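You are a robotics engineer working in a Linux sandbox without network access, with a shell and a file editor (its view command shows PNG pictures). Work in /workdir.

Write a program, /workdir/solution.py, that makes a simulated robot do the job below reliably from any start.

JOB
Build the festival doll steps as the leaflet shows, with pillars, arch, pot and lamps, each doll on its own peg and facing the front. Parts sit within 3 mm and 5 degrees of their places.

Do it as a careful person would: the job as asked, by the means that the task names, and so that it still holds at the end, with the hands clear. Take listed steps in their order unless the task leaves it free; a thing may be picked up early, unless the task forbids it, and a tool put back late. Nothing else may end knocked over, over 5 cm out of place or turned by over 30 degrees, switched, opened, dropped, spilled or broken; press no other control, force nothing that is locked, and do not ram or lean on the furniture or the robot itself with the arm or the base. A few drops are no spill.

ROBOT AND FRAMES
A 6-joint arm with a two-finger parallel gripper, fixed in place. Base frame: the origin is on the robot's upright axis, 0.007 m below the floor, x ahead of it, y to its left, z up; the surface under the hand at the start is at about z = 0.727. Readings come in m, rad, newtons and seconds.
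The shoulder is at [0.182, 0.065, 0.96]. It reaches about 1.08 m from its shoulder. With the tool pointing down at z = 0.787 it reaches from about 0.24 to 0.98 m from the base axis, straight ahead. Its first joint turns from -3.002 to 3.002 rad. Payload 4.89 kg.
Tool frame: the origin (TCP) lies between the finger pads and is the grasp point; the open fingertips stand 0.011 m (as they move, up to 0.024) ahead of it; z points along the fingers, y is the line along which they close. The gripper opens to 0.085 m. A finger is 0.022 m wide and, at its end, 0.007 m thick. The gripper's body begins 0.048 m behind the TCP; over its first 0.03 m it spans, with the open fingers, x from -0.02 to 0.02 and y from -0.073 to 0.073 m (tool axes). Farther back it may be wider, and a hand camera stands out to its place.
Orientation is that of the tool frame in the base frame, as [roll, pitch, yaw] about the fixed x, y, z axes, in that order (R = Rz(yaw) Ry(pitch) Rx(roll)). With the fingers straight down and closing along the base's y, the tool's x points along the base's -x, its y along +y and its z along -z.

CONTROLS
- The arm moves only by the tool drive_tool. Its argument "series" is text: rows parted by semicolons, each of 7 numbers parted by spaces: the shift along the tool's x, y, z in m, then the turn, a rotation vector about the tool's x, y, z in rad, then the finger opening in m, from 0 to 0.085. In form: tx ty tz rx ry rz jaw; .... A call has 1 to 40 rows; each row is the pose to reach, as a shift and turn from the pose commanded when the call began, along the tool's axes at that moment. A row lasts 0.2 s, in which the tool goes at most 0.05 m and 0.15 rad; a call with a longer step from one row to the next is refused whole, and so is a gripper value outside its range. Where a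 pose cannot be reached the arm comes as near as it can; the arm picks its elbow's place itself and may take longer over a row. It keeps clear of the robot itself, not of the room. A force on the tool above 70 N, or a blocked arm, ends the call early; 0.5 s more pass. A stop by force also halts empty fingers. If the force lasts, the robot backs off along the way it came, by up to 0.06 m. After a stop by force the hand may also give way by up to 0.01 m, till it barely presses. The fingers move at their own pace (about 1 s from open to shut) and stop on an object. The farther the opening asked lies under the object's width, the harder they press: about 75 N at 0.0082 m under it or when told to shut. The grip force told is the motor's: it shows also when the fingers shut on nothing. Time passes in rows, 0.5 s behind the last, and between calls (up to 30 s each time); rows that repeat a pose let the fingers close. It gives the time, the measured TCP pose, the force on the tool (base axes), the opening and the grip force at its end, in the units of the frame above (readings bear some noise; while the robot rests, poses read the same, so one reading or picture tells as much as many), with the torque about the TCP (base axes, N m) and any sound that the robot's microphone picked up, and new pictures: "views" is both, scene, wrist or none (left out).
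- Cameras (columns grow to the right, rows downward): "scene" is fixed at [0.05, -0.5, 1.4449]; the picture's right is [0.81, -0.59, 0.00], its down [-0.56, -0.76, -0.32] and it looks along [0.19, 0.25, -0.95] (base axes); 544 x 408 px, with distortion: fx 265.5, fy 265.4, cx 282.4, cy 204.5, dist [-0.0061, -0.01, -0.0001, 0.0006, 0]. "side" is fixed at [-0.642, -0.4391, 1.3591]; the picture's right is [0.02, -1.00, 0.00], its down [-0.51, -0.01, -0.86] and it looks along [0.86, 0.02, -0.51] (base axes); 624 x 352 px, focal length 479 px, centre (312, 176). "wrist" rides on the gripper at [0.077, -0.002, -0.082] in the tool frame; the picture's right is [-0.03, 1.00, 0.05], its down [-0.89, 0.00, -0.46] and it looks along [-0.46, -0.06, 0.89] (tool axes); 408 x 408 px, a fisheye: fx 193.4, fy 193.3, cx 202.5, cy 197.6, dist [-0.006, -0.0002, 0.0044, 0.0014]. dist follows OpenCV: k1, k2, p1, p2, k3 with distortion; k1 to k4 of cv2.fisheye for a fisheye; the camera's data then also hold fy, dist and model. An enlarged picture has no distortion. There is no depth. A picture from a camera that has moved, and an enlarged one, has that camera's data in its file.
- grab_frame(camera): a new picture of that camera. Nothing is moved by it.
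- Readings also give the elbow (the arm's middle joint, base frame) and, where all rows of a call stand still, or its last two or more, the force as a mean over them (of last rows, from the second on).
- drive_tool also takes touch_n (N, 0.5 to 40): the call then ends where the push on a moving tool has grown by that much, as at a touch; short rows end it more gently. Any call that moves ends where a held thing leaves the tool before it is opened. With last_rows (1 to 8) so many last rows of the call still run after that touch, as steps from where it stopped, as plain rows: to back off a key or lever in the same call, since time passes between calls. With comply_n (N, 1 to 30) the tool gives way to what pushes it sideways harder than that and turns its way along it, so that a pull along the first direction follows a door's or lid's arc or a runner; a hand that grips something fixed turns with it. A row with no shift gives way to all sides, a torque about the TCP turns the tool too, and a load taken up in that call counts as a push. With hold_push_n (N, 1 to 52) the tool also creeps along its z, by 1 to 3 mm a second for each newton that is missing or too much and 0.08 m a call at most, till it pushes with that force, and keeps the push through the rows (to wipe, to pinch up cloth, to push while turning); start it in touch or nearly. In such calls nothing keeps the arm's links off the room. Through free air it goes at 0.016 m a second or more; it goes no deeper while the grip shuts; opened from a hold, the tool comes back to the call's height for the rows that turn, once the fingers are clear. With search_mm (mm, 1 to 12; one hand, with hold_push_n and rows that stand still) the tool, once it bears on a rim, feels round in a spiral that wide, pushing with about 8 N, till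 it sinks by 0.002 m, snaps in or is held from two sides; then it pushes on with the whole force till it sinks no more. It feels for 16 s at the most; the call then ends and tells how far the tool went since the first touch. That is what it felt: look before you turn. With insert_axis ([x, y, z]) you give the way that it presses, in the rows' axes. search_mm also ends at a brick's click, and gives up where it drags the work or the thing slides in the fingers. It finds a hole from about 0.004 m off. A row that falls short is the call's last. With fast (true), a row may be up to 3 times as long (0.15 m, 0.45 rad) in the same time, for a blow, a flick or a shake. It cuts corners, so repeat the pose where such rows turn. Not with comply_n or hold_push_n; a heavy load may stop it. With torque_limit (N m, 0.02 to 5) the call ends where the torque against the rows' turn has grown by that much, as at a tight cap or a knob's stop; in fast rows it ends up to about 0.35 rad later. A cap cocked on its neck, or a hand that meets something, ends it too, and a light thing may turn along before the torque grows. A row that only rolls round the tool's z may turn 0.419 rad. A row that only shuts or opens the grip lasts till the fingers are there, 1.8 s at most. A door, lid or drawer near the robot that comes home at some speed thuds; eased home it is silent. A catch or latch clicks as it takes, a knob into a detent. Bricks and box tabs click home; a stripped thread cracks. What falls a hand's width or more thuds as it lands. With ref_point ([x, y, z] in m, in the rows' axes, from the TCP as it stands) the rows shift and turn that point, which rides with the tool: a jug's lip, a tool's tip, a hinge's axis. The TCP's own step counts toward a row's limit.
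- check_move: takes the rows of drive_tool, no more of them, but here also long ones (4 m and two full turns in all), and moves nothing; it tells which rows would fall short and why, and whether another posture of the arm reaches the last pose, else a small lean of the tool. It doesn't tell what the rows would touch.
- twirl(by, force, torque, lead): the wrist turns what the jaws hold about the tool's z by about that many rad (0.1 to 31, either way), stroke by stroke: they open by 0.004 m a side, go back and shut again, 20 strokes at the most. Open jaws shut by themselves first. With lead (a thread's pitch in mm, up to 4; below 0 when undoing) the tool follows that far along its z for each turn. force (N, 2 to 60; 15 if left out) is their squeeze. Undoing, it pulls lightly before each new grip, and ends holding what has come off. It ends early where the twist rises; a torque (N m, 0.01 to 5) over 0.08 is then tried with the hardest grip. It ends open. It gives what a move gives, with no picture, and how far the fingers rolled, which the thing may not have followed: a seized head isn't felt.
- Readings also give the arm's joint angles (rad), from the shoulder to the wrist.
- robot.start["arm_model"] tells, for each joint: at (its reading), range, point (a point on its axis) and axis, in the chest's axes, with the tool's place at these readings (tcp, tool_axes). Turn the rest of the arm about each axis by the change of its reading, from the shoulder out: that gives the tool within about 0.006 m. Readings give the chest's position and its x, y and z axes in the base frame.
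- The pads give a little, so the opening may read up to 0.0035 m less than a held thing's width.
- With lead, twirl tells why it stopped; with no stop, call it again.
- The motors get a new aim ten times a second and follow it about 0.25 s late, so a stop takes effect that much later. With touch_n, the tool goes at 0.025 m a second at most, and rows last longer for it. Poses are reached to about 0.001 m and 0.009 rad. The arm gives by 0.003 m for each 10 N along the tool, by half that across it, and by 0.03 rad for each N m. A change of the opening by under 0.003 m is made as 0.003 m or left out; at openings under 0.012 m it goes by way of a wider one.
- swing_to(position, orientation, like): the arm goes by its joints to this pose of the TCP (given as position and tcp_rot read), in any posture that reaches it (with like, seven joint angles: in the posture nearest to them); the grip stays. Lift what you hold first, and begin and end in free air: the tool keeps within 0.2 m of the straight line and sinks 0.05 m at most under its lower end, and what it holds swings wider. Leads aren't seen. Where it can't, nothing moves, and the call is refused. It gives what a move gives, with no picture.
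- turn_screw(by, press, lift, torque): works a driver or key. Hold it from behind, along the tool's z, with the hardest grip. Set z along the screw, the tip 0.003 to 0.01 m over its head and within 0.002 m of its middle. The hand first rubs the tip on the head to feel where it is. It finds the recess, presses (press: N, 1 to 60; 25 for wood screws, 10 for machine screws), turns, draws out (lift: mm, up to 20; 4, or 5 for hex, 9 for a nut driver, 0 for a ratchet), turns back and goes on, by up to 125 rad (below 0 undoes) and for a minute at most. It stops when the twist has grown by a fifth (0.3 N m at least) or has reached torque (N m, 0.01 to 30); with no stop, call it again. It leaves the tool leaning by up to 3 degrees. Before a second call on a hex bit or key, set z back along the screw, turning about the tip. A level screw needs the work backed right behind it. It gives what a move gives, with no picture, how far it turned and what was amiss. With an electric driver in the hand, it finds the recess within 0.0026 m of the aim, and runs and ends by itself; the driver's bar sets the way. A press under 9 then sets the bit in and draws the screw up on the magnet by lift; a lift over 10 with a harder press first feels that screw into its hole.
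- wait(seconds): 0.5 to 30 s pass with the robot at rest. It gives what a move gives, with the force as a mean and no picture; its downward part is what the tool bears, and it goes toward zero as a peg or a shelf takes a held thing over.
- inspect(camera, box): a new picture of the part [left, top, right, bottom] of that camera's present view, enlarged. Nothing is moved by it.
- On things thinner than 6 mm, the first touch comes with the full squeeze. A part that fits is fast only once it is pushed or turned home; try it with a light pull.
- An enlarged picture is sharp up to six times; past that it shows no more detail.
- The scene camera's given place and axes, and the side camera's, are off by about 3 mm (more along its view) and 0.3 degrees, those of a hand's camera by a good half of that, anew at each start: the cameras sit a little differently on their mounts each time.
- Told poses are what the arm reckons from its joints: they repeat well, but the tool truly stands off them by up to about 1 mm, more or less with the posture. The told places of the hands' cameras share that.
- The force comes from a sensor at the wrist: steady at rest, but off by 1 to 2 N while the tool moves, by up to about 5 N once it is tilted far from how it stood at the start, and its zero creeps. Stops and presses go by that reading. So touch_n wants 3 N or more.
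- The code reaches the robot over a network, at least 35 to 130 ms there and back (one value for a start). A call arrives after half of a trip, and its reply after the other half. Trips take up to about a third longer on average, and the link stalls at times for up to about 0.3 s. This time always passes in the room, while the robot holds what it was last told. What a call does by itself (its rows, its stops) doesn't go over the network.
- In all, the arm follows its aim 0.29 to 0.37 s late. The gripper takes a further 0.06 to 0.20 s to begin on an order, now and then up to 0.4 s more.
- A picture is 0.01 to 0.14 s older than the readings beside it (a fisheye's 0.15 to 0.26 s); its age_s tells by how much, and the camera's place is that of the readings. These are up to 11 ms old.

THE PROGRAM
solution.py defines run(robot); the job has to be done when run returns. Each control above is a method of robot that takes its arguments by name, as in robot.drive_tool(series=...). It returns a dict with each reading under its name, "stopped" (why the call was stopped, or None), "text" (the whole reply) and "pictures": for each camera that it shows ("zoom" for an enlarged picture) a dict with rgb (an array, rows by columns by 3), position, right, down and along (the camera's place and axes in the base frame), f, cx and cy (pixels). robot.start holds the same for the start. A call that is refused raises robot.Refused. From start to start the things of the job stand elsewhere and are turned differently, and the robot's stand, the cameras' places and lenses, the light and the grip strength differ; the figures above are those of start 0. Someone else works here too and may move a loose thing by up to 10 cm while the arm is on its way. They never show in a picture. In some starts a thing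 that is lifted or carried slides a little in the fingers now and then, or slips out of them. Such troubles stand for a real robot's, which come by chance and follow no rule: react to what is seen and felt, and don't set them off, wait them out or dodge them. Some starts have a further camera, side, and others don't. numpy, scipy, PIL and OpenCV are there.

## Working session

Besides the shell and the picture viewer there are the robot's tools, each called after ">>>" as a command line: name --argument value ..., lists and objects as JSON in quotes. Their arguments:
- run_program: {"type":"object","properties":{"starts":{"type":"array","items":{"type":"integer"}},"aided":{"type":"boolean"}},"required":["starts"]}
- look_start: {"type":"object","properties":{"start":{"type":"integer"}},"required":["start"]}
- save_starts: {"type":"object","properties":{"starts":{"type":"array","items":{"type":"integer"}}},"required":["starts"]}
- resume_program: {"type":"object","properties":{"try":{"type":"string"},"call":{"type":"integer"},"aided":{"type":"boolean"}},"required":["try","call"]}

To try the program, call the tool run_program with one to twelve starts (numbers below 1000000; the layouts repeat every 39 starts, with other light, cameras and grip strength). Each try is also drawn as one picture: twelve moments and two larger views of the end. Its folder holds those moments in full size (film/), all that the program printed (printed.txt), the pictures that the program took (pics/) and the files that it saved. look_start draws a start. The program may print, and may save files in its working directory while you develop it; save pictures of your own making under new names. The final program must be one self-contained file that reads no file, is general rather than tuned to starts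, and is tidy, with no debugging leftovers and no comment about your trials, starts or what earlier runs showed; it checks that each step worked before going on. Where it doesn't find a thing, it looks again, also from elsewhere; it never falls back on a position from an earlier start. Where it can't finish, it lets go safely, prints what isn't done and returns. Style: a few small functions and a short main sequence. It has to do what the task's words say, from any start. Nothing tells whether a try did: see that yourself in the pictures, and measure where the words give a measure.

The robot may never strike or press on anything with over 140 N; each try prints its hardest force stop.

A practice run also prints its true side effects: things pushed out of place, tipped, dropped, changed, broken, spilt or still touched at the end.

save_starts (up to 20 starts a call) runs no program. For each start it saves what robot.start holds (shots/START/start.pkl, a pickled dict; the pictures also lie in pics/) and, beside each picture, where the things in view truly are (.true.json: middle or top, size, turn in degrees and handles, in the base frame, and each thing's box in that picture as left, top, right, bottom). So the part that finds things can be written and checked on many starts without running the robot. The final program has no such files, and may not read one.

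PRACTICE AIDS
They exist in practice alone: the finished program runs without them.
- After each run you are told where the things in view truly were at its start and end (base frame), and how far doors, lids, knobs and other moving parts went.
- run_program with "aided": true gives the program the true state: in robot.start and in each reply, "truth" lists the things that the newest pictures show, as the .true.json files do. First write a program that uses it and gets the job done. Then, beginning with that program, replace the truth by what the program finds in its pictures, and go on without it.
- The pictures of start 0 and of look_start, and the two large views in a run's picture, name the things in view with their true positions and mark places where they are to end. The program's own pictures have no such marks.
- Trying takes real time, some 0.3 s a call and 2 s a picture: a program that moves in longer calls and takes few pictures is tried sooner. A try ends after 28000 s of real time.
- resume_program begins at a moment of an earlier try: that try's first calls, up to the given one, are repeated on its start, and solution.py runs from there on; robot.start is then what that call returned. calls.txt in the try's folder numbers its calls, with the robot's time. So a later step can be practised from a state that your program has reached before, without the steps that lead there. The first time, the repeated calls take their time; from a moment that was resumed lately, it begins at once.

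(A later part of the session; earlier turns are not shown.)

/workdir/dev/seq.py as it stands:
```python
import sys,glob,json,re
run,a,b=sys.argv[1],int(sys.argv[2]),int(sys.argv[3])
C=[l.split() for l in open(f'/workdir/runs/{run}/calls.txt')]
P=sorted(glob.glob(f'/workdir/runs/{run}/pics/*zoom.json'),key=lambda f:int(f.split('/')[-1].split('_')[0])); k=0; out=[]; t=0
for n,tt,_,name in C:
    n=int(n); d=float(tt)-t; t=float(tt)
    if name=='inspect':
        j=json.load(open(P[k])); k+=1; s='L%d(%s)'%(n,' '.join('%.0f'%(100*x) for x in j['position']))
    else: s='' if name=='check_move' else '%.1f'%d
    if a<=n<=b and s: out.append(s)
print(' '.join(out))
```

```bash
cd /workdir && ls && ls runs | tail -5 && wc -l src/* && cat mk.sh
```

```text
__pycache__
dev
final_040.py
log.txt
mk.sh
pics
py
rec.pkl
runs
shots
solution.py
src
src_022
src_030
src_037
src_039
src_040
start0
v
040_start232
040_start233
041_start223
041_start229
042_start229
   71 src/a_geo.py
  174 src/b_shapes.py
   83 src/c_kit.py
  148 src/d_see.py
  209 src/e_find.py
  151 src/f_arm.py
  288 src/g_bench.py
  355 src/h_build.py
 1479 total
cd /workdir; if [ "$1" = final ]; then cat src/*.py > solution.py; else cat src/*.py dev/hook.py > solution.py; fi; python3 -m py_compile solution.py
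if [ "$1" = drop ]; then cat dev/drop.py >> solution.py; python3 -m py_compile solution.py; fi
```

```bash
cd /workdir && cat src/f_arm.py src/g_bench.py
```

```text
# ---------------------------------------------------------------- the arm

OPEN, FIRST_AXIS, LINK_RADII = 0.085, np.array([0.06, 0, 0.96]), (0.06, 0.06, 0.065, 0.075, 0.09)


def hand_pose(at, yaw, lean=0.0):
    """The tool pointing down, with its camera on the side of yaw and leaning that way."""
    return pose(at, yaw, lean, np.pi)


def wrist(T):
    """For a tool pose: the angles of the first and last joint, and the middles of the wrist's links."""
    last = T[:3, 3] - 0.242 * T[:3, 2]
    x, y, _ = last - FIRST_AXIS
    swing = np.arctan2(y, x) - np.arcsin(min(0.134 / np.hypot(x, y), 1))
    across = toward(swing + np.pi / 2)
    back = unit(np.cross(across, T[:3, 2]))
    roll = np.arctan2(np.cross(back, T[:3, 0]) @ T[:3, 2], back @ T[:3, 0])
    links = np.array([(0, 0), (0.06, 0), (0.12, 0), (0.1, -0.07), (0.1, -0.14)]) @ [back, across]
    return swing, roll, last + links


def elbow(T):
    """Where the upper arm ends at a tool pose, as seen from above."""
    swing, _, links = wrist(T)
    out, high = (links[-1] - FIRST_AXIS) @ np.transpose([toward(swing), UP])
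    far = np.hypot(out, high)
    rise = np.arctan2(high, out) + np.arccos(min((0.425 ** 2 - 0.392 ** 2 + far ** 2) / (0.85 * far), 1))
    return FIRST_AXIS + 0.425 * np.cos(rise) * toward(swing) + 0.134 * toward(swing + np.pi / 2)


def reachable(T):
    """Whether the pose points downward, is within the joints' ranges and keeps the forearm off the robot's mast."""
    if tilt(T) < 110 * DEG:
        return False
    swing, roll, links = wrist(T)
    return swing > -1.84 and abs(roll) < 2.98 and 0.22 < norm((links[0] - FIRST_AXIS)[:2]) < 0.86


def way(A, B, step):
    """Poses on the straight way from A to B, turning the way round that the last joint allows."""
    (swing_a, roll_a, _), (swing_b, roll_b, _) = wrist(A), wrist(B)
    by_joints = (swing_b - swing_a) - (roll_b - roll_a)
    yaw = UP * (by_joints + wrap(heading(B) - heading(A) - by_joints))
    shift, lean = B[:3, 3] - A[:3, 3], turn_between(A, moved(B, turn=-yaw))
    n = int(max(norm(shift) / step, (norm(yaw) + norm(lean)) / 0.14)) + 1
    return [moved(moved(A, shift * t, lean * t), turn=yaw * t) for t in np.arange(1, n + 1) / n]


def in_steps(change, step):
    return np.fix(change / step + 0.42 * np.sign(change)) * step


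class Arm:
    def __init__(self, robot):
        self.robot, self.jaw, self.lens = robot, OPEN, np.zeros(7)
        self.read(robot.start)
        self.fisheye = View(robot.start["pictures"]["wrist"])
        self.mount = inverse(self.T) @ self.fisheye.T

    def read(self, reply):
        self.T, self.width = pose(reply["position"], *reply["tcp_rot"][::-1]), reply["width"]
        self.force = np.array(reply["ft_force"])
        return reply.get("stopped")

    def series(self, origin, poses):
        rows, turn = [], np.zeros(3)
        for step in inverse(origin) @ poses:
            short = turn_between(np.eye(4), step)
            turn = min(short, short - 2 * np.pi * unit(short), key=lambda t: norm(t - turn))
            rows.append(" ".join(f"{value:.6f}" for value in (*step[:3, 3], *turn, self.jaw)))
        return "; ".join(rows)

    def rows(self, goals, step=0.048):
        return [T for A, B in zip((self.T, *goals), goals) for T in way(A, B, step)]

    def can_go(self, *goals):
        poses = self.rows(goals)
        series = self.series(self.T, poses[::-(len(poses) // 40 + 1)][::-1])
        return "would fall short" not in self.robot.check_move(series=series)

    def drive(self, poses, **options):
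        """Runs through the poses; returns why the arm stopped short, if it did."""
        origin = self.T
        while poses:
            turns = np.cumsum([norm(turn_between(A, B)) for A, B in zip([origin, *poses], poses[:40])])
            n = int((turns < 3).sum())
            stopped = self.read(self.robot.drive_tool(series=self.series(origin, poses[:n]), **options))
            if stopped and "left the tool" in stopped:
                raise Trouble("the part slipped out of the fingers")
            if stopped:
                return stopped
            origin, poses = poses[n - 1], poses[n:]
        return None

    def go(self, *goals, step=0.048):
        """Goes straight from goal to goal through free air."""
        stopped = self.drive(self.rows(goals, step) + [goals[-1]] * 2)
        if stopped:
            raise Trouble(f"the arm stopped: {stopped}")
        if norm(self.force) > 15:
            raise Trouble("the hand met something")
        if norm((goals[-1] - self.T)[:3, 3]) > 0.01 or norm(turn_between(self.T, goals[-1])) > 0.05:
            raise Trouble("the arm fell short of its goal")

    def settle(self, goal, point=(0, 0, 0)):
        """Brings a point of the tool as near to its goal as the arm's steps (1 mm, 0.5 degrees) allow."""
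        for _ in range(3):
            turned = moved(self.T, turn=in_steps(turn_between(self.T, goal), 0.5 * DEG))
            aim = moved(turned, in_steps(apply(goal, point) - apply(turned, point), MM))
            if not np.allclose(aim, self.T):
                self.go(aim, step=0.01)

    def feel(self, *goals, force=6, step=4 * MM):
        """Goes slowly from goal to goal, or until the tool meets that force."""
        return self.drive(self.rows(goals, step), touch_n=force)

    def press(self, depth):
        """Goes down until the held part bears, giving way to the chamfers that it meets."""
        floor = self.T[2, 3] - depth
        self.feel(moved(self.T, -(depth + 4 * MM) * UP), force=4, step=MM)
        for _ in range(3):
            z = self.T[2, 3]
            if z > floor + MM:
                self.drive(way(self.T, moved(self.T, (floor - 4 * MM - z) * UP), 0.5 * MM), touch_n=15, comply_n=1)
            if self.T[2, 3] > z - 0.7 * MM:
                return

    def grip(self, opening):
        self.jaw = opening
        self.drive([self.T] * 3)

    def squeezes(self):
        return self.width > self.jaw + 2.5 * MM

    def look(self, points):
        """An enlarged picture of the hand's camera that takes in these points."""
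        c = apply(inverse(self.T @ self.mount), points)
        flat = np.clip(c[:, :2] / np.maximum(c[:, 2:], 0.01), -1, 1)
        half = np.clip(0.55 * np.ptp(flat, axis=0).max(), 0.17, 0.85)
        ends = np.clip((flat.min(0) + flat.max(0)) / 2, half - 1, 1 - half) + [[-half], [half]]
        box = self.fisheye.centre + self.fisheye.f * np.arctan(norm(ends, axis=1))[:, None] * unit(ends)
        reply = self.robot.inspect(camera="wrist", box=box.round().astype(int).ravel().tolist())
        return View(reply["pictures"]["zoom"], self.lens, Body(hand_shape(round(self.width / MM)), self.T))

    def viewpoint(self, target, distance, yaw, slant, lean=0.0):
        """The tool pose from which the camera sees the target from the side of yaw, at a slant from above."""
        T = hand_pose(target + distance * (np.sin(slant) * toward(yaw) + np.cos(slant) * UP), yaw, lean)
        return moved(T, -T[:3, :3] @ self.mount[:3, 3])


# ---------------------------------------------------------------- what stands where

ELBOW_ROOM = 0.58  # how far from the mat's middle the elbow may stand out into the unseen room behind the robot


class Part(Body):
    def __init__(self, name, T=None, size=KIT_SIZE):
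        super().__init__(KIT[name], T, size)
        self.name, self.seat, self.last, self.dropped, self.tried = name, None, None, False, []
        self.palette, self.least_match = dict(PALETTE), 0.11

    def at(self, T):
        """A twin of the part at that pose."""
        twin = copy(self)
        twin.T = T
        return twin

    def learn_colours(self, views, others):
        colours, names = seen_colours(self, views, others)
        self.palette.update({name: np.median(colours[names == name], 0) for name in set(names)})
        self.least_match = 0.155

    def lose(self):
        self.T, self.last = None, self.at(self.T)

    def outline(self):
        return self.outer(self.shape.corners)

    def overlaps(self, body):
        core = self.outer([self.shape.box.mean(0) * (1, 1, k) for k in (0.4, 0.8)])
        return body.shape.gap(body.inner(core)) < 1

    def fallen(self):
        return tilt(self.T) > 25 * DEG


class Bench:
    """The parts on the mat, and the moves and looks that keep clear of them."""

    def __init__(self, robot):
        self.arm, self.opening = Arm(robot), OPEN
        self.mat = self.held = self.hold = self.taken_from = None
        self.parts = [Part(name) for name in KIT for _ in range(COUNTS.get(name, 1))]
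        self.plinth, self.rack, self.leaflet = self.parts[0], Body(RACK), Body(LEAFLET_ROOM)

    def others(self, *skip):
        if self.held:
            self.held.T = self.arm.T @ self.hold
        return [b for b in (self.rack, *self.parts) if b.T is not None and b not in skip]

    def lost(self):
        return [part for part in self.parts if part.T is None]

    def last_seen(self):
        return [part.last for part in self.lost() if part.last]

    def cloud(self, *skip):
        """Points on all that is to be kept clear of; a lost part may still be near where it was."""
        return np.vstack([b.outer(b.shape.cloud) for b in (self.leaflet, *self.others(*skip), *self.last_seen())])

    def room(self, T, opening, cloud):
        """The least gap that hand and wrist leave at a pose."""
        hand, links = hand_shape(round(opening / MM), True), wrist(T)[2]
        high = cloud[cloud[:, 2] > links[:, 2].min() - 0.12]
        return min(hand.gap(apply(inverse(T), cloud) / MM) * MM, (cdist(high, links) - LINK_RADII).min(initial=1),
                   min(apply(T, hand.corners * MM)[:, 2].min(), links[:, 2].min() - 0.065) - self.mat[2, 3])

    def elbow_room(self, T):
        return ELBOW_ROOM - apply(inverse(self.mat), elbow(T))[1]

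    def passable(self, T, cloud):
        if self.held and self.held.shape.gap(apply(inverse(T @ self.hold), cloud) / self.held.size) < 29:
            return False
        openings = [self.arm.width] + [OPEN] * (not self.held and self.arm.width < OPEN - MM)
        return all(self.room(T, opening, cloud) > 15 * MM for opening in openings)

    def lifted(self, T, cloud):
        """The lowest pose at or over T where the hand, with what it holds, is well clear of everything."""
        while not self.passable(T, cloud):
            T = moved(T, 0.015 * UP)
        return T

    def route(self, goal):
        """A low, free way to the goal, bowed outward or inward if need be; None if the arm can't go there."""
        start, cloud = self.arm.T, self.cloud(self.held)
        floor = np.median([start[2, 3], goal[2, 3], self.mat[2, 3] + 0.15])
        if self.held:
            floor = self.mat[2, 3] + 0.27 if self.lost() else min(start[2, 3], goal[2, 3])
        A, B = (moved(T, (floor - T[2, 3]) * UP) for T in (start, goal))
        straight = [A, *way(A, B, 0.035)]
        middle = straight[len(straight) // 2]
        for bow in (0, 0.06, 0.12, 0.2, -0.1, -0.2):
            bend = moved(middle, bow * unit((middle[:3, 3] - FIRST_AXIS) * (1, 1, 0)))
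            line = [start, *way(A, bend, 0.036), *way(bend, B, 0.036)[:-1], goal]
            heights, k = np.array([self.lifted(T, cloud)[2, 3] for T in line]), np.arange(len(line))
            heights = (heights - 0.03 * np.maximum(abs(k - k[:, None]) - 1, 0)).max(1)
            line = [moved(T, (z - T[2, 3]) * UP) for T, z in zip(line, heights)]
            poses = [line[0], *line, line[-1], goal]
            if min(map(self.elbow_room, poses)) > min(self.elbow_room(line[0]) - 0.01, 0) and self.arm.can_go(*poses):
                return poses
        return None

    def travel(self, goal):
        route = self.route(goal)
        if route is None:
            raise Trouble("there is no free way")
        self.arm.go(*route)

    def watch(self, points, yaw, slant=40 * DEG, distance=0.24, lean=0.0, screens=()):
        """Looks at the points from the side of yaw, or from the nearest side that is free and not behind a screen."""
        def usable(T):
            return (reachable(T) and self.elbow_room(T) > 0.01 and self.passable(T, cloud)
                    and not any(body.hides(target[None], (T @ self.arm.mount)[:3, 3]) for body in screens))

        target, cloud = (points.min(0) + points.max(0)) / 2, self.cloud(self.held)
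        changes = product(np.arange(-12, 12) * 15 * DEG, np.arange(0, 0.25, 0.04))
        poses = (self.arm.viewpoint(target, distance + more, yaw + turn, slant, lean)
                 for turn, more in sorted(changes, key=lambda c: abs(c[0]) + 8 * c[1]))
        for T in islice(filter(usable, poses), 20):
            if route := self.route(T):
                self.arm.go(*route)
                return self.arm.look(points)
        raise Trouble("there is no free place to look from")

    def set_mat(self, T):
        """Takes this as the mat's pose, with y toward the robot, and leaves room for the leaflet behind it."""
        self.mat = T @ pose(yaw=np.pi * (T[:2, 1] @ T[:2, 3] > 0))
        self.leaflet.T = self.mat @ pose((0, -MAT[1] / 2 - 0.07, 0), roll=0.25)

    def stations(self):
        return list(apply(self.mat, [(x, 0, 0) for x in (-0.29, -0.1, 0.1, 0.29)]))

    def scan(self, places, turns):
        """Pictures of these places: at a slant from the robot's side, so turned; for turn 0, from above."""
        self.arm.jaw = OPEN
        return [self.watch(ring(x, y, self.mat[2, 3], 0.19), heading(self.mat) + (90 + turn) * DEG,
                           (25 if turn else -5) * DEG, 0.37, (10 if turn else -15) * DEG)
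                for turn in turns for x, y, _ in places[::1 if turn else -1]]

    def plinth_guesses(self, views):
        survey = Survey(views, self.mat, MAT + 0.14, 4 * MM)
        return [self.plinth.at(T) for yaw in range(0, 360, 90)
                for T in survey.sweep(self.plinth, pose(), np.arange(yaw, yaw + 90, 3) * DEG, 2)]

    def calibrate(self, views):
        """Measures the plinth from all round, and by it the kit's size and the camera's true place."""
        plinth, home = self.plinth, wrist(hand_pose(self.plinth.T[:3, 3], 0))[0] + np.pi
        more = [self.watch(plinth.outline(), home + turn * DEG, (lean + 15) * DEG, 0.3, lean * DEG)
                for turn, lean in zip(range(-135, 141, 55), (20, -20) * 3)]
        for _ in range(2):
            fit(plinth, views + more, leeway(3, 5, 0, 1) + [0.02] + [3 * MM] * 3 + [0.004] * 3 + [0], 5 * MM,
                lens=self.arm.lens)
        for part in self.parts:
            part.size = plinth.size
        mat = find_mat(views)
        self.set_mat(moved(mat, (plinth.T[2, 3] - mat[2, 3]) * UP))

    def sunk(self, part):
        """Whether the part would reach into the table or the plinth."""
        points, core = part.outer(part.shape.cloud), self.plinth.shape.boxes[0] + [[3], [-3]]
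        under = points[:, 2] < self.mat[2, 3] - 0.01
        return under.mean() > 0.05 or not box_gap(core, self.plinth.inner(points)).all()

    def match(self, part, views, spread, reach=6 * MM):
        """Fits a part to the views, and tells how well its edges and colours agree with them; over 1 counts as seen."""
        others, views = self.others(part), [view for view in views if view.shows(part.outline()).any()]
        if any(map(part.overlaps, others)) or colour_match(part, views, others) < 0.12:
            return 0.0
        quality, colour = fit(part, views, spread, reach, others), colour_match(part, views, others)
        colour = min(12 * colour, 2.45) if part.shape.boxes else colour / part.least_match
        shown = sum(view.shows(part.outer(part.shape.skin[0][::3]), others).mean() for view in views)
        return quality ** 2 * colour * min(shown / 1.5, 1) * (not self.sunk(part))

    def standing_guesses(self, survey, part):
        """Places where something like this part stands on the mat, or for a tread lies on the battens."""
        side, tread = part.name == "side", part.name == "tread"
        yaws = np.arange(0, 360 if side else 180, 2) * DEG if part.shape.boxes else [0]
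        rests = [pose(8 * part.size * UP, pitch=a * DEG) for a in (0, -5, 5)] if tread else [pose()]
        return [part.at(T) for rest in rests for T in survey.sweep(part, rest, yaws, 30 if side else 12)]

    def identify(self, guesses, views, spread):
        """Shares the guessed places out among the lost parts, so that all together they match best."""
        scores = {guess: self.match(guess, views, spread) * (1 + 0.05 * guess.T[2, 2]) for guess in guesses}
        guesses, places = sorted((g for g in guesses if scores[g] > 0.5), key=scores.get, reverse=True), {}
        for guess in guesses:
            places.setdefault(next(filter(guess.overlaps, places), guess), {}).setdefault(guess.name, guess)
        table = [[rivals.get(part.name) for rivals in places.values()] for part in self.lost()] or [[]]
        pairs = linear_sum_assignment([[scores.get(guess, 0) ** 0.5 for guess in row] for row in table], maximize=True)
        chosen = [table[i][j] for i, j in zip(*pairs)]
        for guess in sorted(guesses, key=lambda g: g not in chosen):
            part = next((p for p in self.lost() if p.name == guess.name), None)
            if part and self.match(guess, views, spread, 3 * MM) > 1:
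                part.T = guess.T

    def find_standing(self, survey):
        for kind in ("side", "tread", "arch", None):
            lost = [p for p in self.lost() if (p.name if p.shape.boxes else None) == kind]
            guesses = [g for part in {p.name: p for p in lost}.values() for g in self.standing_guesses(survey, part)]
            self.identify(guesses, survey.views, leeway(4, 1, 3 * (kind == "tread"), 2))
            if kind == "side" and sum(p.T is not None for p in lost) == 2:
                self.rack.T = moved(lost[0].T, (lost[1].T - lost[0].T)[:3, 3] / 2)

    def take_stock(self):
        """Finds the mat, the plinth on it, and then the loose parts."""
        views, spread = [], leeway(5, 8, 0, 3) + [0.03] + [0] * 7
        for turn in (30, 60, 45):
            scene = self.arm.robot.grab_frame(camera="scene")["pictures"]["scene"]
            self.set_mat(find_mat([View(scene), *views]))
            views = self.scan(self.stations(), (-turn, 0, turn))
            quality, plinth = max(((fit(g, views, spread, 12 * MM, lens=self.arm.lens), g)
                                   for g in self.plinth_guesses(views)), key=lambda f: f[0], default=(0, None))
            if quality > 0.42:
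                self.plinth.T, self.plinth.size = plinth.T, plinth.size
                self.calibrate(views)
                self.find_standing(Survey(views, self.mat, MAT + 0.2))
                for part in self.others(self.rack):
                    part.learn_colours(views, self.others(part))
                return self.find_lost()
        raise Trouble("the plinth was not found")

    def missing(self, views):
        """The loose parts that these views should show, and don't."""
        gone = []
        for part in self.parts[1:]:
            if part.T is not None and not part.seat:
                others, twin = self.others(part), part.at(part.T)
                showing = [view for view in views if view.shows(part.outer(part.shape.cloud[::7]), others).mean() > 0.6]
                if showing and fit(twin, showing, leeway(1, 0.5, 0.5, 0.5), 2 * MM, others) < 0.35:
                    gone.append(part)
        return gone

    def search(self, place):
        """Looks for the lost parts round a place, where they may stand or lie anyhow."""
        views, centre = self.scan([place], (-90, -40, 0, 40, 90)), np.r_[place[:2], self.mat[2, 3]]
        for part in self.missing(views):
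            part.lose()
        survey = Survey(views, pose(centre), (0.4, 0.4))
        guesses = [p.at(moved(p.T, -fall * MM * UP)) for p in self.last_seen() for fall in range(0, 61, 5)]
        ground = np.vstack([*survey.grid[::2, ::2], self.cloud()])
        ground = ground[norm(ground - centre, axis=1) < 0.2]
        for part in self.lost():
            guesses += self.standing_guesses(survey, part)
            guesses += [part.at(T) for T in hunt(part, views, self.others(), ground)]
        self.identify(guesses, views, leeway(4, 4, 4, 4))

    def find_lost(self):
        """Searches where the lost parts were last, then all over the mat, then farther off."""
        last = [part.outline().mean(0) for part in self.last_seen()]
        stations = sorted(self.stations(), key=lambda place: sum(norm(place - at) for at in last))
        for place in last + stations + [p for at in last for p in ring(*at, 0.16, 5)[1:]]:
            if self.lost():
                with suppress(Trouble):
                    self.search(place)

    def follow_plinth(self):
        """Looks whether the plinth has been moved, with all that is built on it."""
        views, back = self.scan([self.plinth.T[:3, 3]], (-60, 0, 60)), inverse(self.plinth.T)
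        built = sorted((p for p in self.parts if p.seat), key=lambda p: p.T[2, 3])
        for guess in (self.plinth.at(self.plinth.T), *self.plinth_guesses(views)):
            twins = [p.at(guess.T @ back @ p.T) for p in built]
            if fit(guess, views, leeway(3, 0, 0, 1), 8 * MM, twins) > 0.65:
                self.plinth.T = guess.T
                for part in built:
                    part.T = guess.T @ back @ part.T
                    if not part.seat.holds(part, 5 * DEG):
                        part.T = part.seat.pose()
                return

    def examine(self, part):
        """Measures a part from two sides, a doll also from its front."""
        yaws, views, others, doll = [], [], self.others(part), isinstance(part.shape, Doll)
        spread = leeway(3, 2, 3 if part.shape.boxes or part.fallen() else 1, 3)
        yaw, self.arm.jaw = heading(self.arm.T), OPEN
        while len(views) < 2 or (doll and len(views) < 3 and abs(wrap(yaw - np.array(yaws))).min() > 30 * DEG):
            if part.shape.boxes:
                views.append(self.watch(part.outline(), yaw, 35 * DEG, 0.27, 15 * DEG))
            else:
                views.append(self.watch(part.outline(), yaw, (28 if part.fallen() else 40) * DEG, screens=others))
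            yaws.append(heading(self.arm.T))
            if fit(part, views, spread, 6 * MM, others) < 0.5 and not part.seat:
                part.lose()
                raise Trouble(f"the {part.name} is not where it was")
            if doll:
                find_facing(part, views, others)
            front = wrap(heading(part.T) - yaws[-1]) if doll else wrist(self.arm.T)[1] / 9
            yaw = yaws[-1] + (np.copysign(max(abs(front), 45 * DEG), front) if len(views) < 2 else front)
```

```bash
cd /workdir && cat src/h_build.py
```

```text
# ---------------------------------------------------------------- taking and setting parts

JAW_PLAY, SQUEEZE = 8 * MM, 10 * MM
GRIPS = {  # where the fingertips go (x, z), their turn, the part's width there, and a cost that counts like room
    "side": [(-50, 90, 90, 50, 0)],
    "tread": [*((x, z, 0, 48, abs(x) / 10 + 1.5 * z) for x in range(-60, 61, 20) for z in (-5, -2, 2, 4.5)),
              *((0, 11, turn, 6.6, 40) for turn in (0, 90))],
    "arch": [(0, 16, 0, 12, 0)], "pillar": [(0, 62, 0, 22, 0), (0, 72, 0, 22, 1)], "lamp": [(0, 16, 0, 23, 0)],
    "pot": [(0, 14, 0, 31, 0), (0, 18, 0, 31, 1)],
    **dict.fromkeys(("red", "green", "blue", "yellow", "pink", "orange"), [(0, 20, 0, 24.5, 0)]),
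    **dict.fromkeys(("white", "purple"), [(0, 5, 0, 30, 0), (0, 7, 0, 30, 3), (0, 20, 0, 24.5, 8)])}

SLIDES = [  # how a held part may have moved: its rise and tip, the spread about them, and how doubtful that is
    (0, 0, None, 0),
    *((z, 0, leeway(0, 4, 0, 0), 0.06) for z in (6, -2, -8, -14, -20, -26)),
    *((z, tip, leeway(1, 3, 2, 0.5), 0.08) for z in (0, -5) for tip in (-6, -3, 0, 3, 6)),
    *((z, tip, leeway(3, 3, 4, 2), 0.15) for z in (0, -8, -16) for tip in (-12, 0, 12))]


def grips(part):
    """Ways to hold a part: the tool's pose in the part's axes, the width and the cost."""
    doll, leans = isinstance(part.shape, Doll), range(-40, 41, 10) if part.name == "tread" else (-15, 0, 15, 25)
    for x, z, turn, width, cost in GRIPS[part.name]:
        to_tcp = pose(-fingertips(width * part.size / MM) * MM * UP)
        for lean in leans if width > 10 else [0]:
            rise = 11 * abs(np.sin(lean * DEG)) * bool(part.shape.boxes)
            tips = ((x, 0, z + rise) - toward(turn * DEG) * lean / 6) * part.size
            yield (hand_pose(tips, turn * DEG, lean * DEG) @ to_tcp, width * part.size,
                   (cost + abs(lean - 15 * doll) / 10) * MM)


def odd_grips(part):
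    """Ways, as for grips, to take a fallen side or turned part from any direction."""
    height, endwise = part.shape.box[1, 2], 90 * DEG
    if part.name == "side":
        spots = [(pose((-50, 0, z), 90 * DEG), 50) for z in (104, 112)] + [(pose((67, 0, 21), roll=endwise), 42)]
    elif part.name == "pillar":
        spots = [(pose(z * UP), width) for z, width in ((79, 22), (46, 20), (9, 22), (63, 17), (30, 17))]
    else:
        z, width = {"lamp": (28, 23), "pot": (20, 31)}.get(part.name, (15, 2 * part.shape.box[1, 0]))
        spots = [(pose(z * UP), width), (pose(height / 2 * UP, roll=endwise), height)]
    for k, (spot, width) in enumerate(spots):
        spot[:3, 3], width = spot[:3, 3] * part.size, width * part.size
        hand = hand_shape(round((width + JAW_PLAY) / MM), True)
        for lean in np.outer((-1, 1), (43, 56, 68, 90, 115, 140)).flat:
            for past in (0, -3, -6) if part.shape.boxes else (8, 6, 4.5, 3):
                grip = spot @ hand_pose((0, 0, 0), 0, lean * DEG) @ pose((past - fingertips(width / MM)) * MM * UP)
                if hand.gap(apply(inverse(grip), part.shape.cloud * part.size) / MM) > 1:
                    yield grip, width, 2 * (k - past) * MM


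class Seat:
    """A part's place: on a point of one part that stands already, or across the points of two."""

    def __init__(self, plinth, bearers, point):
        self.plinth, self.bearers, self.point = plinth, bearers, np.array(point, float)
        cloud = bearers[0].shape.cloud
        self.depth = (cloud[norm((cloud - point)[:, :2], axis=1) < 5, 2].max() - point[2]) * plinth.size

    def pose(self):
        ends = np.array([bearer.outer(self.point) for bearer in self.bearers])
        x, y, _ = ends[-1] - ends[0]
        return pose(ends.mean(0), np.arctan2(y, x) if len(ends) > 1 else heading(self.plinth.T))

    def holds(self, part, slack):
        off = inverse(self.pose()) @ part.T
        turn = {"pillar": 0, "lamp": 0, "pot": 0, "tread": wrap(2 * heading(off)) / 2,
                "arch": wrap(2 * heading(off)) / 2}.get(part.name, heading(off))
        return norm(off[:3, 3]) < 2.5 * MM and max(tilt(off), abs(turn)) < slack


def approach(T, distance):
    """The tool's pose so far before a grip: as nearly over it as the lie of the fingers allows."""
    return moved(T, distance * unit(UP - T[:3, 1] * T[2, 1]))


def merit(bench, part, T, width, cloud, odd):
    """How good a tool pose is for taking or leaving the part; odd grips that were tried before count less."""
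    if abs(T[2, 1]) > 0.6 or not reachable(T):
        return -np.inf
    room = min(bench.room(T, width + JAW_PLAY, cloud), bench.elbow_room(moved(T, 0.09 * UP)))
    if room < (0.4 if part.shape.boxes or odd else 2) * MM:
        return -np.inf
    repeats = sum(norm((T - old)[:3, 3]) < 0.01 and abs(T[:, 1] @ old[:, 1]) > 0.9 for old in part.tried if odd)
    return min(room, 6 * MM) - (0.2 * abs(wrist(T)[1]) + 20 * abs(T[2, 1]) + 10 * repeats) * MM


def accessible(bench, T, width, cloud):
    """Whether the open hand can come down to a pose."""
    near = approach(T, 0.04)
    path = way(T, near, 0.01) + way(near, moved(near, 0.1 * UP), 0.01)
    return all(bench.room(P, width + JAW_PLAY, cloud) > 0 for P in path) and bench.arm.can_go(T)


def plan(bench, part, goal, any_side=False):
    """The roomiest grip that suits the part both where it is and at the goal, with its width, or None.

    The axes of a part that is alike from several sides are turned to the side by which it is to be held.
    """
    cloud, found, doll = bench.cloud(part), [], isinstance(part.shape, Doll)
    odd = part.fallen() and part.name not in ("tread", "arch") and (any_side or not doll)
    yaws = np.arange(-60, 61, 10) if doll and not any_side else np.arange(-180, 180, 180 if part.shape.boxes else 10)
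    for grip, width, cost in odd_grips(part) if odd else grips(part):
        turned = [grip @ pose(yaw=yaw * DEG) if part.name == "side" else pose(yaw=yaw * DEG) @ grip for yaw in yaws]
        here = np.array([merit(bench, part, part.T @ G, width, cloud, odd) for G in turned])
        if here.max() == -np.inf:
            continue
        there = np.array([merit(bench, part, goal @ G, width, cloud, odd) for G in turned])
        if part.name == "side" or (doll and not odd):
            scores = here + there - cost - np.tanh(abs(yaws) / 60) * 3 * MM
            found += [(score, G, G, width) for score, G in zip(scores, turned)]
        else:
            found.append((here.max() + there.max() - cost, turned[here.argmax()], turned[there.argmax()], width))
    for score, here, there, width in sorted(found, key=lambda f: -f[0])[:24]:
        if score > -np.inf and all(accessible(bench, T, width, cloud) for T in (part.T @ here, goal @ there)):
            part.T = part.T @ here @ inverse(there)
            return there, width
    return None


def pick(bench, part, grip, width):
    """Takes the part, after a last look at it and at its neighbours."""
    arm, near = bench.arm, approach(part.T @ grip, 0.04)
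    clear = max(part.outline()[:, 2].max() + 0.04, bench.mat[2, 3] + 0.125, near[2, 3])
    above = bench.lifted(moved(near, (clear - near[2, 3]) * UP), bench.cloud(part))
    bench.travel(above)
    view = arm.look(ring(*part.T[:3, 3], 0.11))
    for doubtful in bench.missing([view]):
        bench.examine(doubtful)
        bench.travel(above)
    fit(part, [view], leeway(1, 0, 0, 0.3), 2 * MM, bench.others(part))
    goal, bench.opening = part.T @ grip, width + JAW_PLAY
    part.tried.append(goal)
    arm.grip(bench.opening)
    if not arm.feel(approach(goal, 0.04), goal):
        arm.settle(goal, (0, 0, 0.015))
    elif norm((arm.T - goal)[:3, 3]) < 6 * MM:
        arm.go(approach(arm.T, 3 * MM))
    else:
        raise Trouble(f"the fingers met something on the way to the {part.name}")
    arm.grip(max(width - SQUEEZE, 0))
    if abs(arm.width - width) > 4 * MM:
        raise Trouble(f"the {part.name} is not in the fingers")
    bench.held, bench.hold, bench.taken_from, part.dropped = part, inverse(arm.T) @ part.T, part.T, False
    arm.go(moved(arm.T, 0.04 * UP), step=0.008)


def measure_hold(bench, also=()):
    """Looks how the part sits in the fingers, in which it may have slid; returns the view.

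    One picture hardly tells depth, so a slide is believed only where it fits plainly better than none.
    """
    arm, part, others, found = bench.arm, bench.held, bench.others(bench.held), []
    view = arm.look(np.vstack([part.outline(), *also]))
    for z, tip, spread, doubt in SLIDES:
        twin = part.at(moved(arm.T @ pose(pitch=tip * DEG) @ bench.hold, z * MM * UP))
        if spread:
            fit(twin, [view], spread, 5 * MM, others)
        rough = twin.T
        fit(twin, [view], leeway(1, 0, 0.5, 0.5), 3 * MM, others)
        cost = doubt / (2 if part.name == "arch" else 1) + 40 * abs((twin.T - rough)[:, 3] @ arm.T[:, 0])
        found.append((agreement(twin, view, others) - cost, twin.T))
    quality, T = max(found, key=lambda f: f[0])
    if quality < 0.35:
        raise Trouble(f"the {part.name} is not to be seen in the fingers")
    part.T, bench.hold = T, inverse(arm.T) @ T
    return view


def insert(bench, seat):
    """Lowers the held part a little in front of its seat, clear of the step behind, then onto the seat."""
    arm, front = bench.arm, 3 * MM * bench.plinth.T[:3, 0]
    low, high = (seat.depth + 4 * MM) * UP, (seat.depth + 0.03) * UP
    bench.travel(moved(seat.pose(), high + front) @ inverse(bench.hold))
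    for nudge in (np.zeros(3), np.zeros(3), *(1.5 * MM * toward(heading(arm.T) + np.arange(4) * 90 * DEG))):
        view = measure_hold(bench, ring(*seat.pose()[:3, 3], 0.035))
        if 0 < max([fit(b, [view], leeway(0.7, 0, 0, 0.2), 2 * MM, bench.others(b)) for b in seat.bearers]) < 0.3:
            raise Trouble(f"the seat of the {bench.held.name} is not where it was")
        goal = moved(seat.pose(), nudge) @ inverse(bench.hold)
        if not arm.feel(moved(goal, low + front)):
            arm.settle(moved(goal, low), bench.hold[:3, 3])
            arm.press(low[2])
            measure_hold(bench)
            proud = (bench.held.outline() - bench.held.at(seat.pose()).outline())[:, 2].max()
            if proud < np.clip(seat.depth / 2 - 0.5 * MM, 3 * MM, 5 * MM):
                return
        arm.go(moved(arm.T, (goal - arm.T)[2, 3] * UP + high), moved(goal, high + front), step=0.008)
    raise Trouble(f"the {bench.held.name} does not go home")


def release(bench):
    arm, cloud = bench.arm, bench.cloud()
    bench.held = None
    arm.grip(max(arm.jaw, bench.opening))
    arm.go(bench.lifted(arm.T, cloud), step=0.015)


def set_down(bench, goal):
    bench.travel(moved(goal, 0.03 * UP) @ inverse(bench.hold))
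    measure_hold(bench)
    bench.arm.go(moved(goal, 0.012 * UP) @ inverse(bench.hold), step=0.008)
    bench.arm.feel(moved(bench.arm.T, -0.022 * UP), force=4, step=MM)
    release(bench)


def let_go(bench):
    """Frees the hand after a mishap; a part that it still holds goes back to where it was taken."""
    for _ in range(2):
        bench.arm.grip(bench.arm.jaw)
        if bench.held and bench.arm.squeezes():
            try:
                set_down(bench, bench.taken_from)
            except Trouble as trouble:
                print("While putting a part back:", trouble)
    part = bench.held
    release(bench)
    if part:
        part.dropped = True
        part.lose()


def recover(bench, seat):
    """After a mishap: frees the hand, and looks anew where the loose parts and the seat are."""
    let_go(bench)
    bench.find_lost()
    bench.follow_plinth()
    if len(seat.bearers) > 1:
        for bearer in seat.bearers:
            bench.examine(bearer)


def free_places(bench, part):
    """Poses for the part on the bare mat, the roomiest and nearest first: upright, then for a fallen part lying."""
    bare, radius = Survey(bench.scan(bench.stations(), [0]), bench.mat, MAT + 0.02).bare_spots()
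    cloud = bench.cloud(part)
    room = np.minimum(cdist(bare[:, :2], cloud[:, :2]).min(1), 0.09) + np.minimum(radius, 0.05)
    worth = room - 0.05 * norm(bare - part.T[:3, 3], axis=1)
    spots = []
    for spot in bare[np.argsort(-worth)]:
        if all(norm(spot - other) > 0.05 for other in spots):
            spots.append(spot)
    _, half, height = part.shape.box[1] * part.size
    widest, roll = (11 * MM, 102) if isinstance(part.shape, Doll) or part.name == "pot" else (height / 2, 90)
    lying = [pose(half * UP, roll=side * roll * DEG) @ pose(-widest * UP) for side in (-1, 1) if part.fallen()]
    for rests in ([pose()], lying):
        for spot, yaw, rest in product(spots[:4], (45, 90, 0, 135, -45, -90), rests):
            place = pose(spot, heading(bench.mat) + yaw * DEG) @ rest
            if part.shape.gap(apply(inverse(place), cloud) / part.size) > 8:
                yield place


def turn_aside(bench, part, seat):
    """Sets a part down where it can then be taken the way that its seat needs, or at least be stood up."""
    was, fallen = part.T, part.fallen()
    for place in free_places(bench, part) if plan(bench, part, was, any_side=True) else ():
        part.T = place
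        if part.fallen():
            upright = pose((*place[:2, 3], bench.mat[2, 3]))
            onward = plan(bench, part, upright, any_side=True) or plan(bench, part, seat.pose())
        else:
            onward = fallen or plan(bench, part, seat.pose())
        part.T = was
        if onward and (grip := plan(bench, part, place, any_side=True)):
            pick(bench, part, *grip)
            return set_down(bench, place)
    raise Trouble(f"there is no room to take the {part.name}")


def bring(bench, part, seat, slack=3 * DEG):
    """Brings a part to its seat, until it is seen to sit there."""
    part.seat, upset, troubles = None, part.T is None, []
    for _ in range(12):
        try:
            if upset:
                recover(bench, seat)
                upset = False
            if part.T is None:
                break
            bench.examine(part)
            if seat.holds(part, slack) and not part.dropped:
                part.seat = seat
                return part
            if grip := plan(bench, part, seat.pose()):
                pick(bench, part, *grip)
                insert(bench, seat)
                release(bench)
            else:
                turn_aside(bench, part, seat)
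        except (Trouble, bench.arm.robot.Refused) as trouble:
            if troubles.count(str(trouble)) == 2:
                raise
            print("Trying again:", trouble)
            troubles.append(str(trouble))
            upset = True
    raise Trouble(f"the {part.name} " + ("was not found" if part.T is None else "could not be set in its place"))


def put(bench, name, bearers, point):
    """Sets the loose part of that name which is easiest to take."""
    def ease(part):
        if part.T is None:
            return -1
        cloud = bench.cloud(part)
        return max(min(bench.room(part.T @ grip, width + JAW_PLAY, cloud), 2 * MM) - cost
                   for grip, width, cost in grips(part))

    part = max((p for p in bench.parts if p.name == name and not p.seat), key=ease)
    return bring(bench, part, Seat(bench.plinth, bearers, point))


def put_row(bench, tread, *names):
    """Fills a tread's pegs, named from left to right; what needs the widest grip goes first."""
    for name in sorted(names, key=lambda name: -GRIPS[name][0][3] - (name == names[1])):
        put(bench, name, [tread], ((names.index(name) - 1) * DOLL_PITCH, 0, TREAD_TOP))


def build(bench):
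    """The leaflet's steps, in their order; left and right are as seen from the front."""
    sides = [put(bench, "side", [bench.plinth], (SLOT_X, y, PLINTH_TOP - SLOT_DEPTH)) for y in (-SPAN, SPAN)]
    bottom, middle, top = [put(bench, "tread", sides, (x, 0, z)) for x, z in STEPS]
    put_row(bench, top, "red", "pot", "green")
    x, z = STEPS[-1]
    pillars = [put(bench, "pillar", [side], (x, 0, z + TREAD_TOP)) for side in sides]
    put(bench, "arch", pillars, (0, 0, PILLAR_TOP))
    put_row(bench, middle, "blue", "pink", "yellow")
    put_row(bench, bottom, "white", "orange", "purple")
    for y in (-LAMP_Y, LAMP_Y):
        put(bench, "lamp", [bench.plinth], (LAMP_X, y, PLINTH_TOP))


def check(bench):
    """Looks once more at the parts that bear no others, and sets right any that has shifted."""
    for part in bench.parts[1:]:
        if not any(part in other.seat.bearers for other in bench.parts[1:]):
            bring(bench, part, part.seat, 4 * DEG)


def stand_clear(bench):
    with suppress(Trouble, bench.arm.robot.Refused):
        if bench.mat is not None:
            let_go(bench)
            bench.travel(moved(bench.arm.T, 0.15 * UP))


def run(robot):
    bench = Bench(robot)
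    try:
        bench.take_stock()
        build(bench)
        check(bench)
        print("The doll steps are built.")
    except (Trouble, robot.Refused) as trouble:
        print(f"Not finished: {trouble}. Not in place:", ", ".join(p.name for p in bench.parts[1:] if not p.seat))
    finally:
        stand_clear(bench)
```

```bash
cd /workdir && python3 dev/seq.py 040_start229 160 182; ls runs/040_start229; cat runs/040_start229/printed.txt | head -30; cat dev/hook.py | head -80
```

```text
6.5 L166(8 -35 94) 1.8 5.5 1.8 0.6 0.6 2.8 L174(8 -34 88) 3.0 3.5 1.5 1.8 1.3 1.3 1.3
calls.txt
film
film.png
pics
printed.txt
solution.py
Trying again: the arm stopped: stopped in row 1: the force on the tool passed its limit at 102 N (the readings are from after the stop); the commanded pose is now the measured one
Trying again: the arm stopped: stopped in row 1: the force on the tool passed its limit at 75 N (the readings are from after the stop); the commanded pose is now the measured one
While putting a part back: the arm stopped: stopped in row 1: the force on the tool passed its limit at 74 N (the readings are from after the stop); the commanded pose is now the measured one
The doll steps are built.


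# ======== development logging
import pickle as _pk, time as _tm, sys as _sys, traceback as _tb
_log=open('log.txt','w',buffering=1); _S=dict(clock=0,calls=0,views=0,b=None); _t0=_tm.time(); _rec=open('rec.pkl','wb')
def L(*a): print('%d/%.0f'%(_S['calls'],_S['clock']),*a,file=_log)
def _f(v,k=1): return '['+' '.join('%.*f'%(k,x) for x in np.ravel(v))+']'
def _d(A,B):
    D=inverse(A)@B; return _f(D[:3,3]/MM)+_f(turn_between(np.eye(4),D)/DEG)
_vi=View.__init__
def _nvi(s,p,lens=None,hand=None):
    _vi(s,p,lens,hand); s.n=_S['views']=_S['views']+1
    if hand is not None:
        b=_S['b']; q={k:v for k,v in p.items() if k!='rgb'}; q['png']=cv2.imencode('.png',p['rgb'])[1]
        _pk.dump(dict(n=s.n,p=q,lens=lens.copy(),T=hand.T,w=b.arm.width,call=_S['calls'],truth=_S.get('truth'),by=_sys._getframe(2).f_code.co_name+'<'+_sys._getframe(3).f_code.co_name,mat=b.mat,rack=b.rack.T,size=b.plinth.size,
            hold=b.hold,held=b.parts.index(b.held) if b.held else None,parts=[(x.name,x.T,bool(x.seat)) for x in b.parts]),_rec); _rec.flush()
View.__init__=_nvi
_fit=fit
def fit(body,views,spread,*a,**k):
    T=body.T; q=_fit(body,views,spread,*a,**k); by=_sys._getframe(1).f_code.co_name
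    if by=='measure_hold': _S['q'].append((q,body.T))
    elif by not in('match','missing','take_stock','find_facing') or (by=='missing' and q<0.45): L('  fit',by,getattr(body,'name','?'),[v.n for v in views][-3:],'q%.2f'%q,_d(T,body.T))
    return q
_ff=find_facing
def find_facing(doll,views,others):
    T=doll.T; q=_ff(doll,views,others); L('  facing',doll.name,'d%.1f'%(heading(inverse(T)@doll.T)/DEG),'yaw %.1f'%(wrap(heading(doll.T)+np.pi/2)/DEG)); return q
_feel=Arm.feel
def _nfeel(s,*a,**k):
    T=s.T; F=s.force; goal=a[-1]; r=_feel(s,*a,**k); _S['first']=s.T; by=_sys._getframe(1).f_code.co_name
    if r and by!='press': L('  feel',by,'%.1f'%((goal-T)[2,3]/MM),'went',_f((s.T-T)[:3,3]/MM),'F',_f(s.force-F))
    return r
Arm.feel=_nfeel
_press=Arm.press
def _npress(s,d):
    T=s.T; F=s.force; _press(s,d); seat=_sys._getframe(1).f_locals.get('seat'); b=_S['b']
    if seat: L('  insert from',_d(seat.pose(),T@b.hold),'first %.1f'%((inverse(seat.pose())@_S['first']@b.hold)[2,3]/MM),'to',_f((inverse(seat.pose())@s.T@b.hold)[:3,3]/MM),'F',_f(s.force-F))
    else: L('  press %.1f'%(d/MM),'went',_f((s.T-T)[:3,3]/MM))
Arm.press=_npress
_holds=Seat.holds
def _nholds(s,p,*a):
    r=_holds(s,p,*a)
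    if norm((s.pose()-p.T)[:3,3])<0.03: L('SEATED' if r else 'NOT SEATED',p.name,_f((inverse(s.pose())@p.T)[:3,3]/MM),'tilt %.1f'%(tilt(p.T)/DEG),'turn %.1f'%(heading(inverse(s.pose())@p.T)/DEG))
    return r
Seat.holds=_nholds
_pick=pick
def pick(b,p,G,w):
    L('PICK',p.name,_sys._getframe(1).f_code.co_name,'yaw %.0f lean %.0f'%(heading(G)/DEG,-np.arcsin(G[2,0])/DEG),_f(G[:3,3]/MM,0),'room %.1f'%(b.room(p.T@G,w+JAW_PLAY,b.cloud(p))/MM))
    _pick(b,p,G,w); L('  width %.1f'%(b.arm.width/p.size))
_mh=measure_hold
def measure_hold(b,*a):
    H=b.hold; _S['q']=[]; v=_mh(b,*a); Q=[q for q,T in _S['q'][::2]]
    L('  hold',b.held.name,[v.n],'q0 %.2f qz %.2f qf %.2f'%(Q[0],max(Q[1:7]),max(Q[7:])),'final q%.2f'%[q for q,T in _S['q'] if T is b.held.T][-1],_f((b.hold-H)[:3,3]/MM),_f(turn_between(H,b.hold)/DEG)); return v
_id=Bench.identify
def _nid(s,G,V,sp):
    lost=s.lost(); _id(s,G,V,sp)
    if _sys._getframe(1).f_code.co_name=='search': L('SEARCH',[v.n for v in V][:1],*[p.name+('?' if p.T is None else '%s tilt %.0f m%.2f'%(_f(p.outer(p.shape.box.mean(0)),3),tilt(p.T)/DEG,s.match(p,V,sp))) for p in lost])
Bench.identify=_nid
_bi=Bench.__init__
def _nbi(s,r): _S['b']=s; _bi(s,r)
Bench.__init__=_nbi
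def _ti(s,m): Exception.__init__(s,m); L('TROUBLE',m,'<'.join(f.name for f in _tb.extract_stack()[-2:-7:-1]))
Trouble.__init__=_ti
class _Rob:
    def __init__(s,r): s._r=r; s.start=r.start; s.Refused=r.Refused
    def __getattr__(s,n):
        def call(**k):
            o=getattr(s._r,n)(**k); _S['calls']+=1; _S['clock']=o.get('clock',_S['clock']); _S['truth']=o.get('truth')
            odd={a:b for a,b in o.items() if b and isinstance(b,str) and a!='text' and 'hardest' not in a and 'so far' not in a and n!='inspect'}
            if odd and not(k.get('touch_n') and 'as much as was asked' in odd.get('stopped','') and len(odd)<3): L('  !',n,str(odd)[:230])
            return o
        return call
_run=run
def run(robot):
    _run(_Rob(robot)); print('real %.0f s, cpu %.0f s, %d views'%(_tm.time()-_t0,_tm.process_time(),_S['views']))
```

```bash
cd /workdir && sed -n 163,180p runs/040_start229/calls.txt | cut -c1-260; ls runs/040_start229/pics | head -80 | tr '\n' ' '; cat runs/042_start229/solution.py | head -40
```

```text
163 272.9 s check_move
164 273.0 s check_move
165 279.5 s drive_tool
166 279.6 s inspect
167 281.4 s drive_tool
168 286.9 s drive_tool
169 288.7 s drive_tool
170 289.3 s drive_tool
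171 289.9 s drive_tool
172 290.0 s check_move
173 292.8 s drive_tool
174 292.8 s inspect
175 295.8 s drive_tool
176 299.3 s drive_tool
177 300.8 s drive_tool
178 302.6 s drive_tool
179 303.9 s drive_tool
180 305.2 s drive_tool
000_scene.json 000_scene.png 000_side.json 000_side.png 000_wrist.json 000_wrist.png 001_scene.json 001_scene.png 005_zoom.json 005_zoom.png 008_zoom.json 008_zoom.png 012_zoom.json 012_zoom.png 015_zoom.json 015_zoom.png 019_zoom.json 019_zoom.png 022_zoom.json 022_zoom.png 026_zoom.json 026_zoom.png 029_zoom.json 029_zoom.png 033_zoom.json 033_zoom.png 036_zoom.json 036_zoom.png 040_zoom.json 040_zoom.png 043_zoom.json 043_zoom.png 049_zoom.json 049_zoom.png 053_zoom.json 053_zoom.png 056_zoom.json 056_zoom.png 060_zoom.json 060_zoom.png 063_zoom.json 063_zoom.png 067_zoom.json 067_zoom.png 071_zoom.json 071_zoom.png 075_zoom.json 075_zoom.png 082_zoom.json 082_zoom.png 092_zoom.json 092_zoom.png 099_zoom.json 099_zoom.png 1000_zoom.json 1000_zoom.png 105_zoom.json 105_zoom.png 108_zoom.json 108_zoom.png 112_zoom.json 112_zoom.png 115_zoom.json 115_zoom.png 121_zoom.json 121_zoom.png 130_zoom.json 130_zoom.png 135_zoom.json 135_zoom.png 141_zoom.json 141_zoom.png 144_zoom.json 144_zoom.png 148_zoom.json 148_zoom.png 152_zoom.json 152_zoom.png 158_zoom.json 158_zoom.png def show(r): print({k:v for k,v in r.items() if k not in('pictures','text','truth','arm_model','chest axes','chest position','elbow') and v is not None})
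def run(robot):
    show(robot.start)
    show(robot.drive_tool(series="0 0 0 0 0 0 0.0545; 0 0 0 0 0 0 0.0545",views="both"))
    show(robot.drive_tool(series="0 0 0 0 0 0 0.0365; 0 0 0 0 0 0 0.0365; 0 0 0 0 0 0 0.0365",views="both"))
    raise SystemExit("probe only")
```

>>> look_start --start 229

```text
clock: 0.0
position: [0.6, -0.1338, 1.0166]
tcp_rot: [3.142, 0.0, -3.141]
ft_force: [0.0, 0.0, 0.0]
torque: [0.0, 0.0, 0.0]
width: 0.0852
finger_force: 0.0
joint angles: [-0.485, 0.159, 0.0, 1.726, 1.883, 1.571, -0.485]
elbow: [0.1229, -0.0248, 1.3799]
chest position: [-0.0, 0.0, 0.9601]
chest axes: [[1.0, 0.0, 0.0], [0.0, 1.0, 0.0], [0.0, 0.0, 1.0]]
pictures: runs/043_start229/pics/000_scene.png, runs/043_start229/pics/000_wrist.png, runs/043_start229/pics/000_side.png
```

View /workdir/runs/043_start229/pics/000_scene.png

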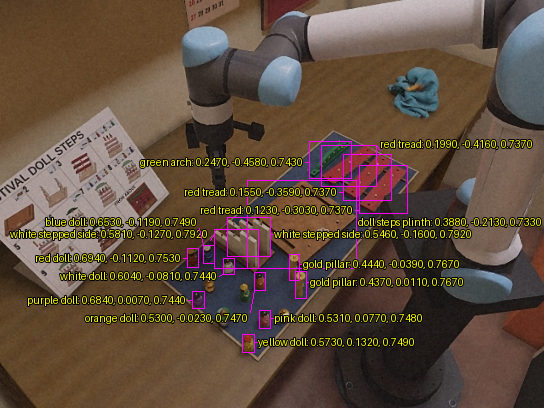

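```bash
cd /workdir && cat > solution.py <<'E'
def show(r): print({k:v for k,v in r.items() if k not in('pictures','text','truth','arm_model','chest axes','chest position') and v is not None})
def run(robot):
    show(robot.start)
    print(robot.start.get('text','')[:900])
    for c in ("scene","wrist","side"): robot.grab_frame(camera=c)
    robot.inspect(camera="scene",box=[150,100,330,280])
    show(robot.wait(seconds=0.5))
    raise SystemExit("probe only")
E
```

```text
(no output)
```

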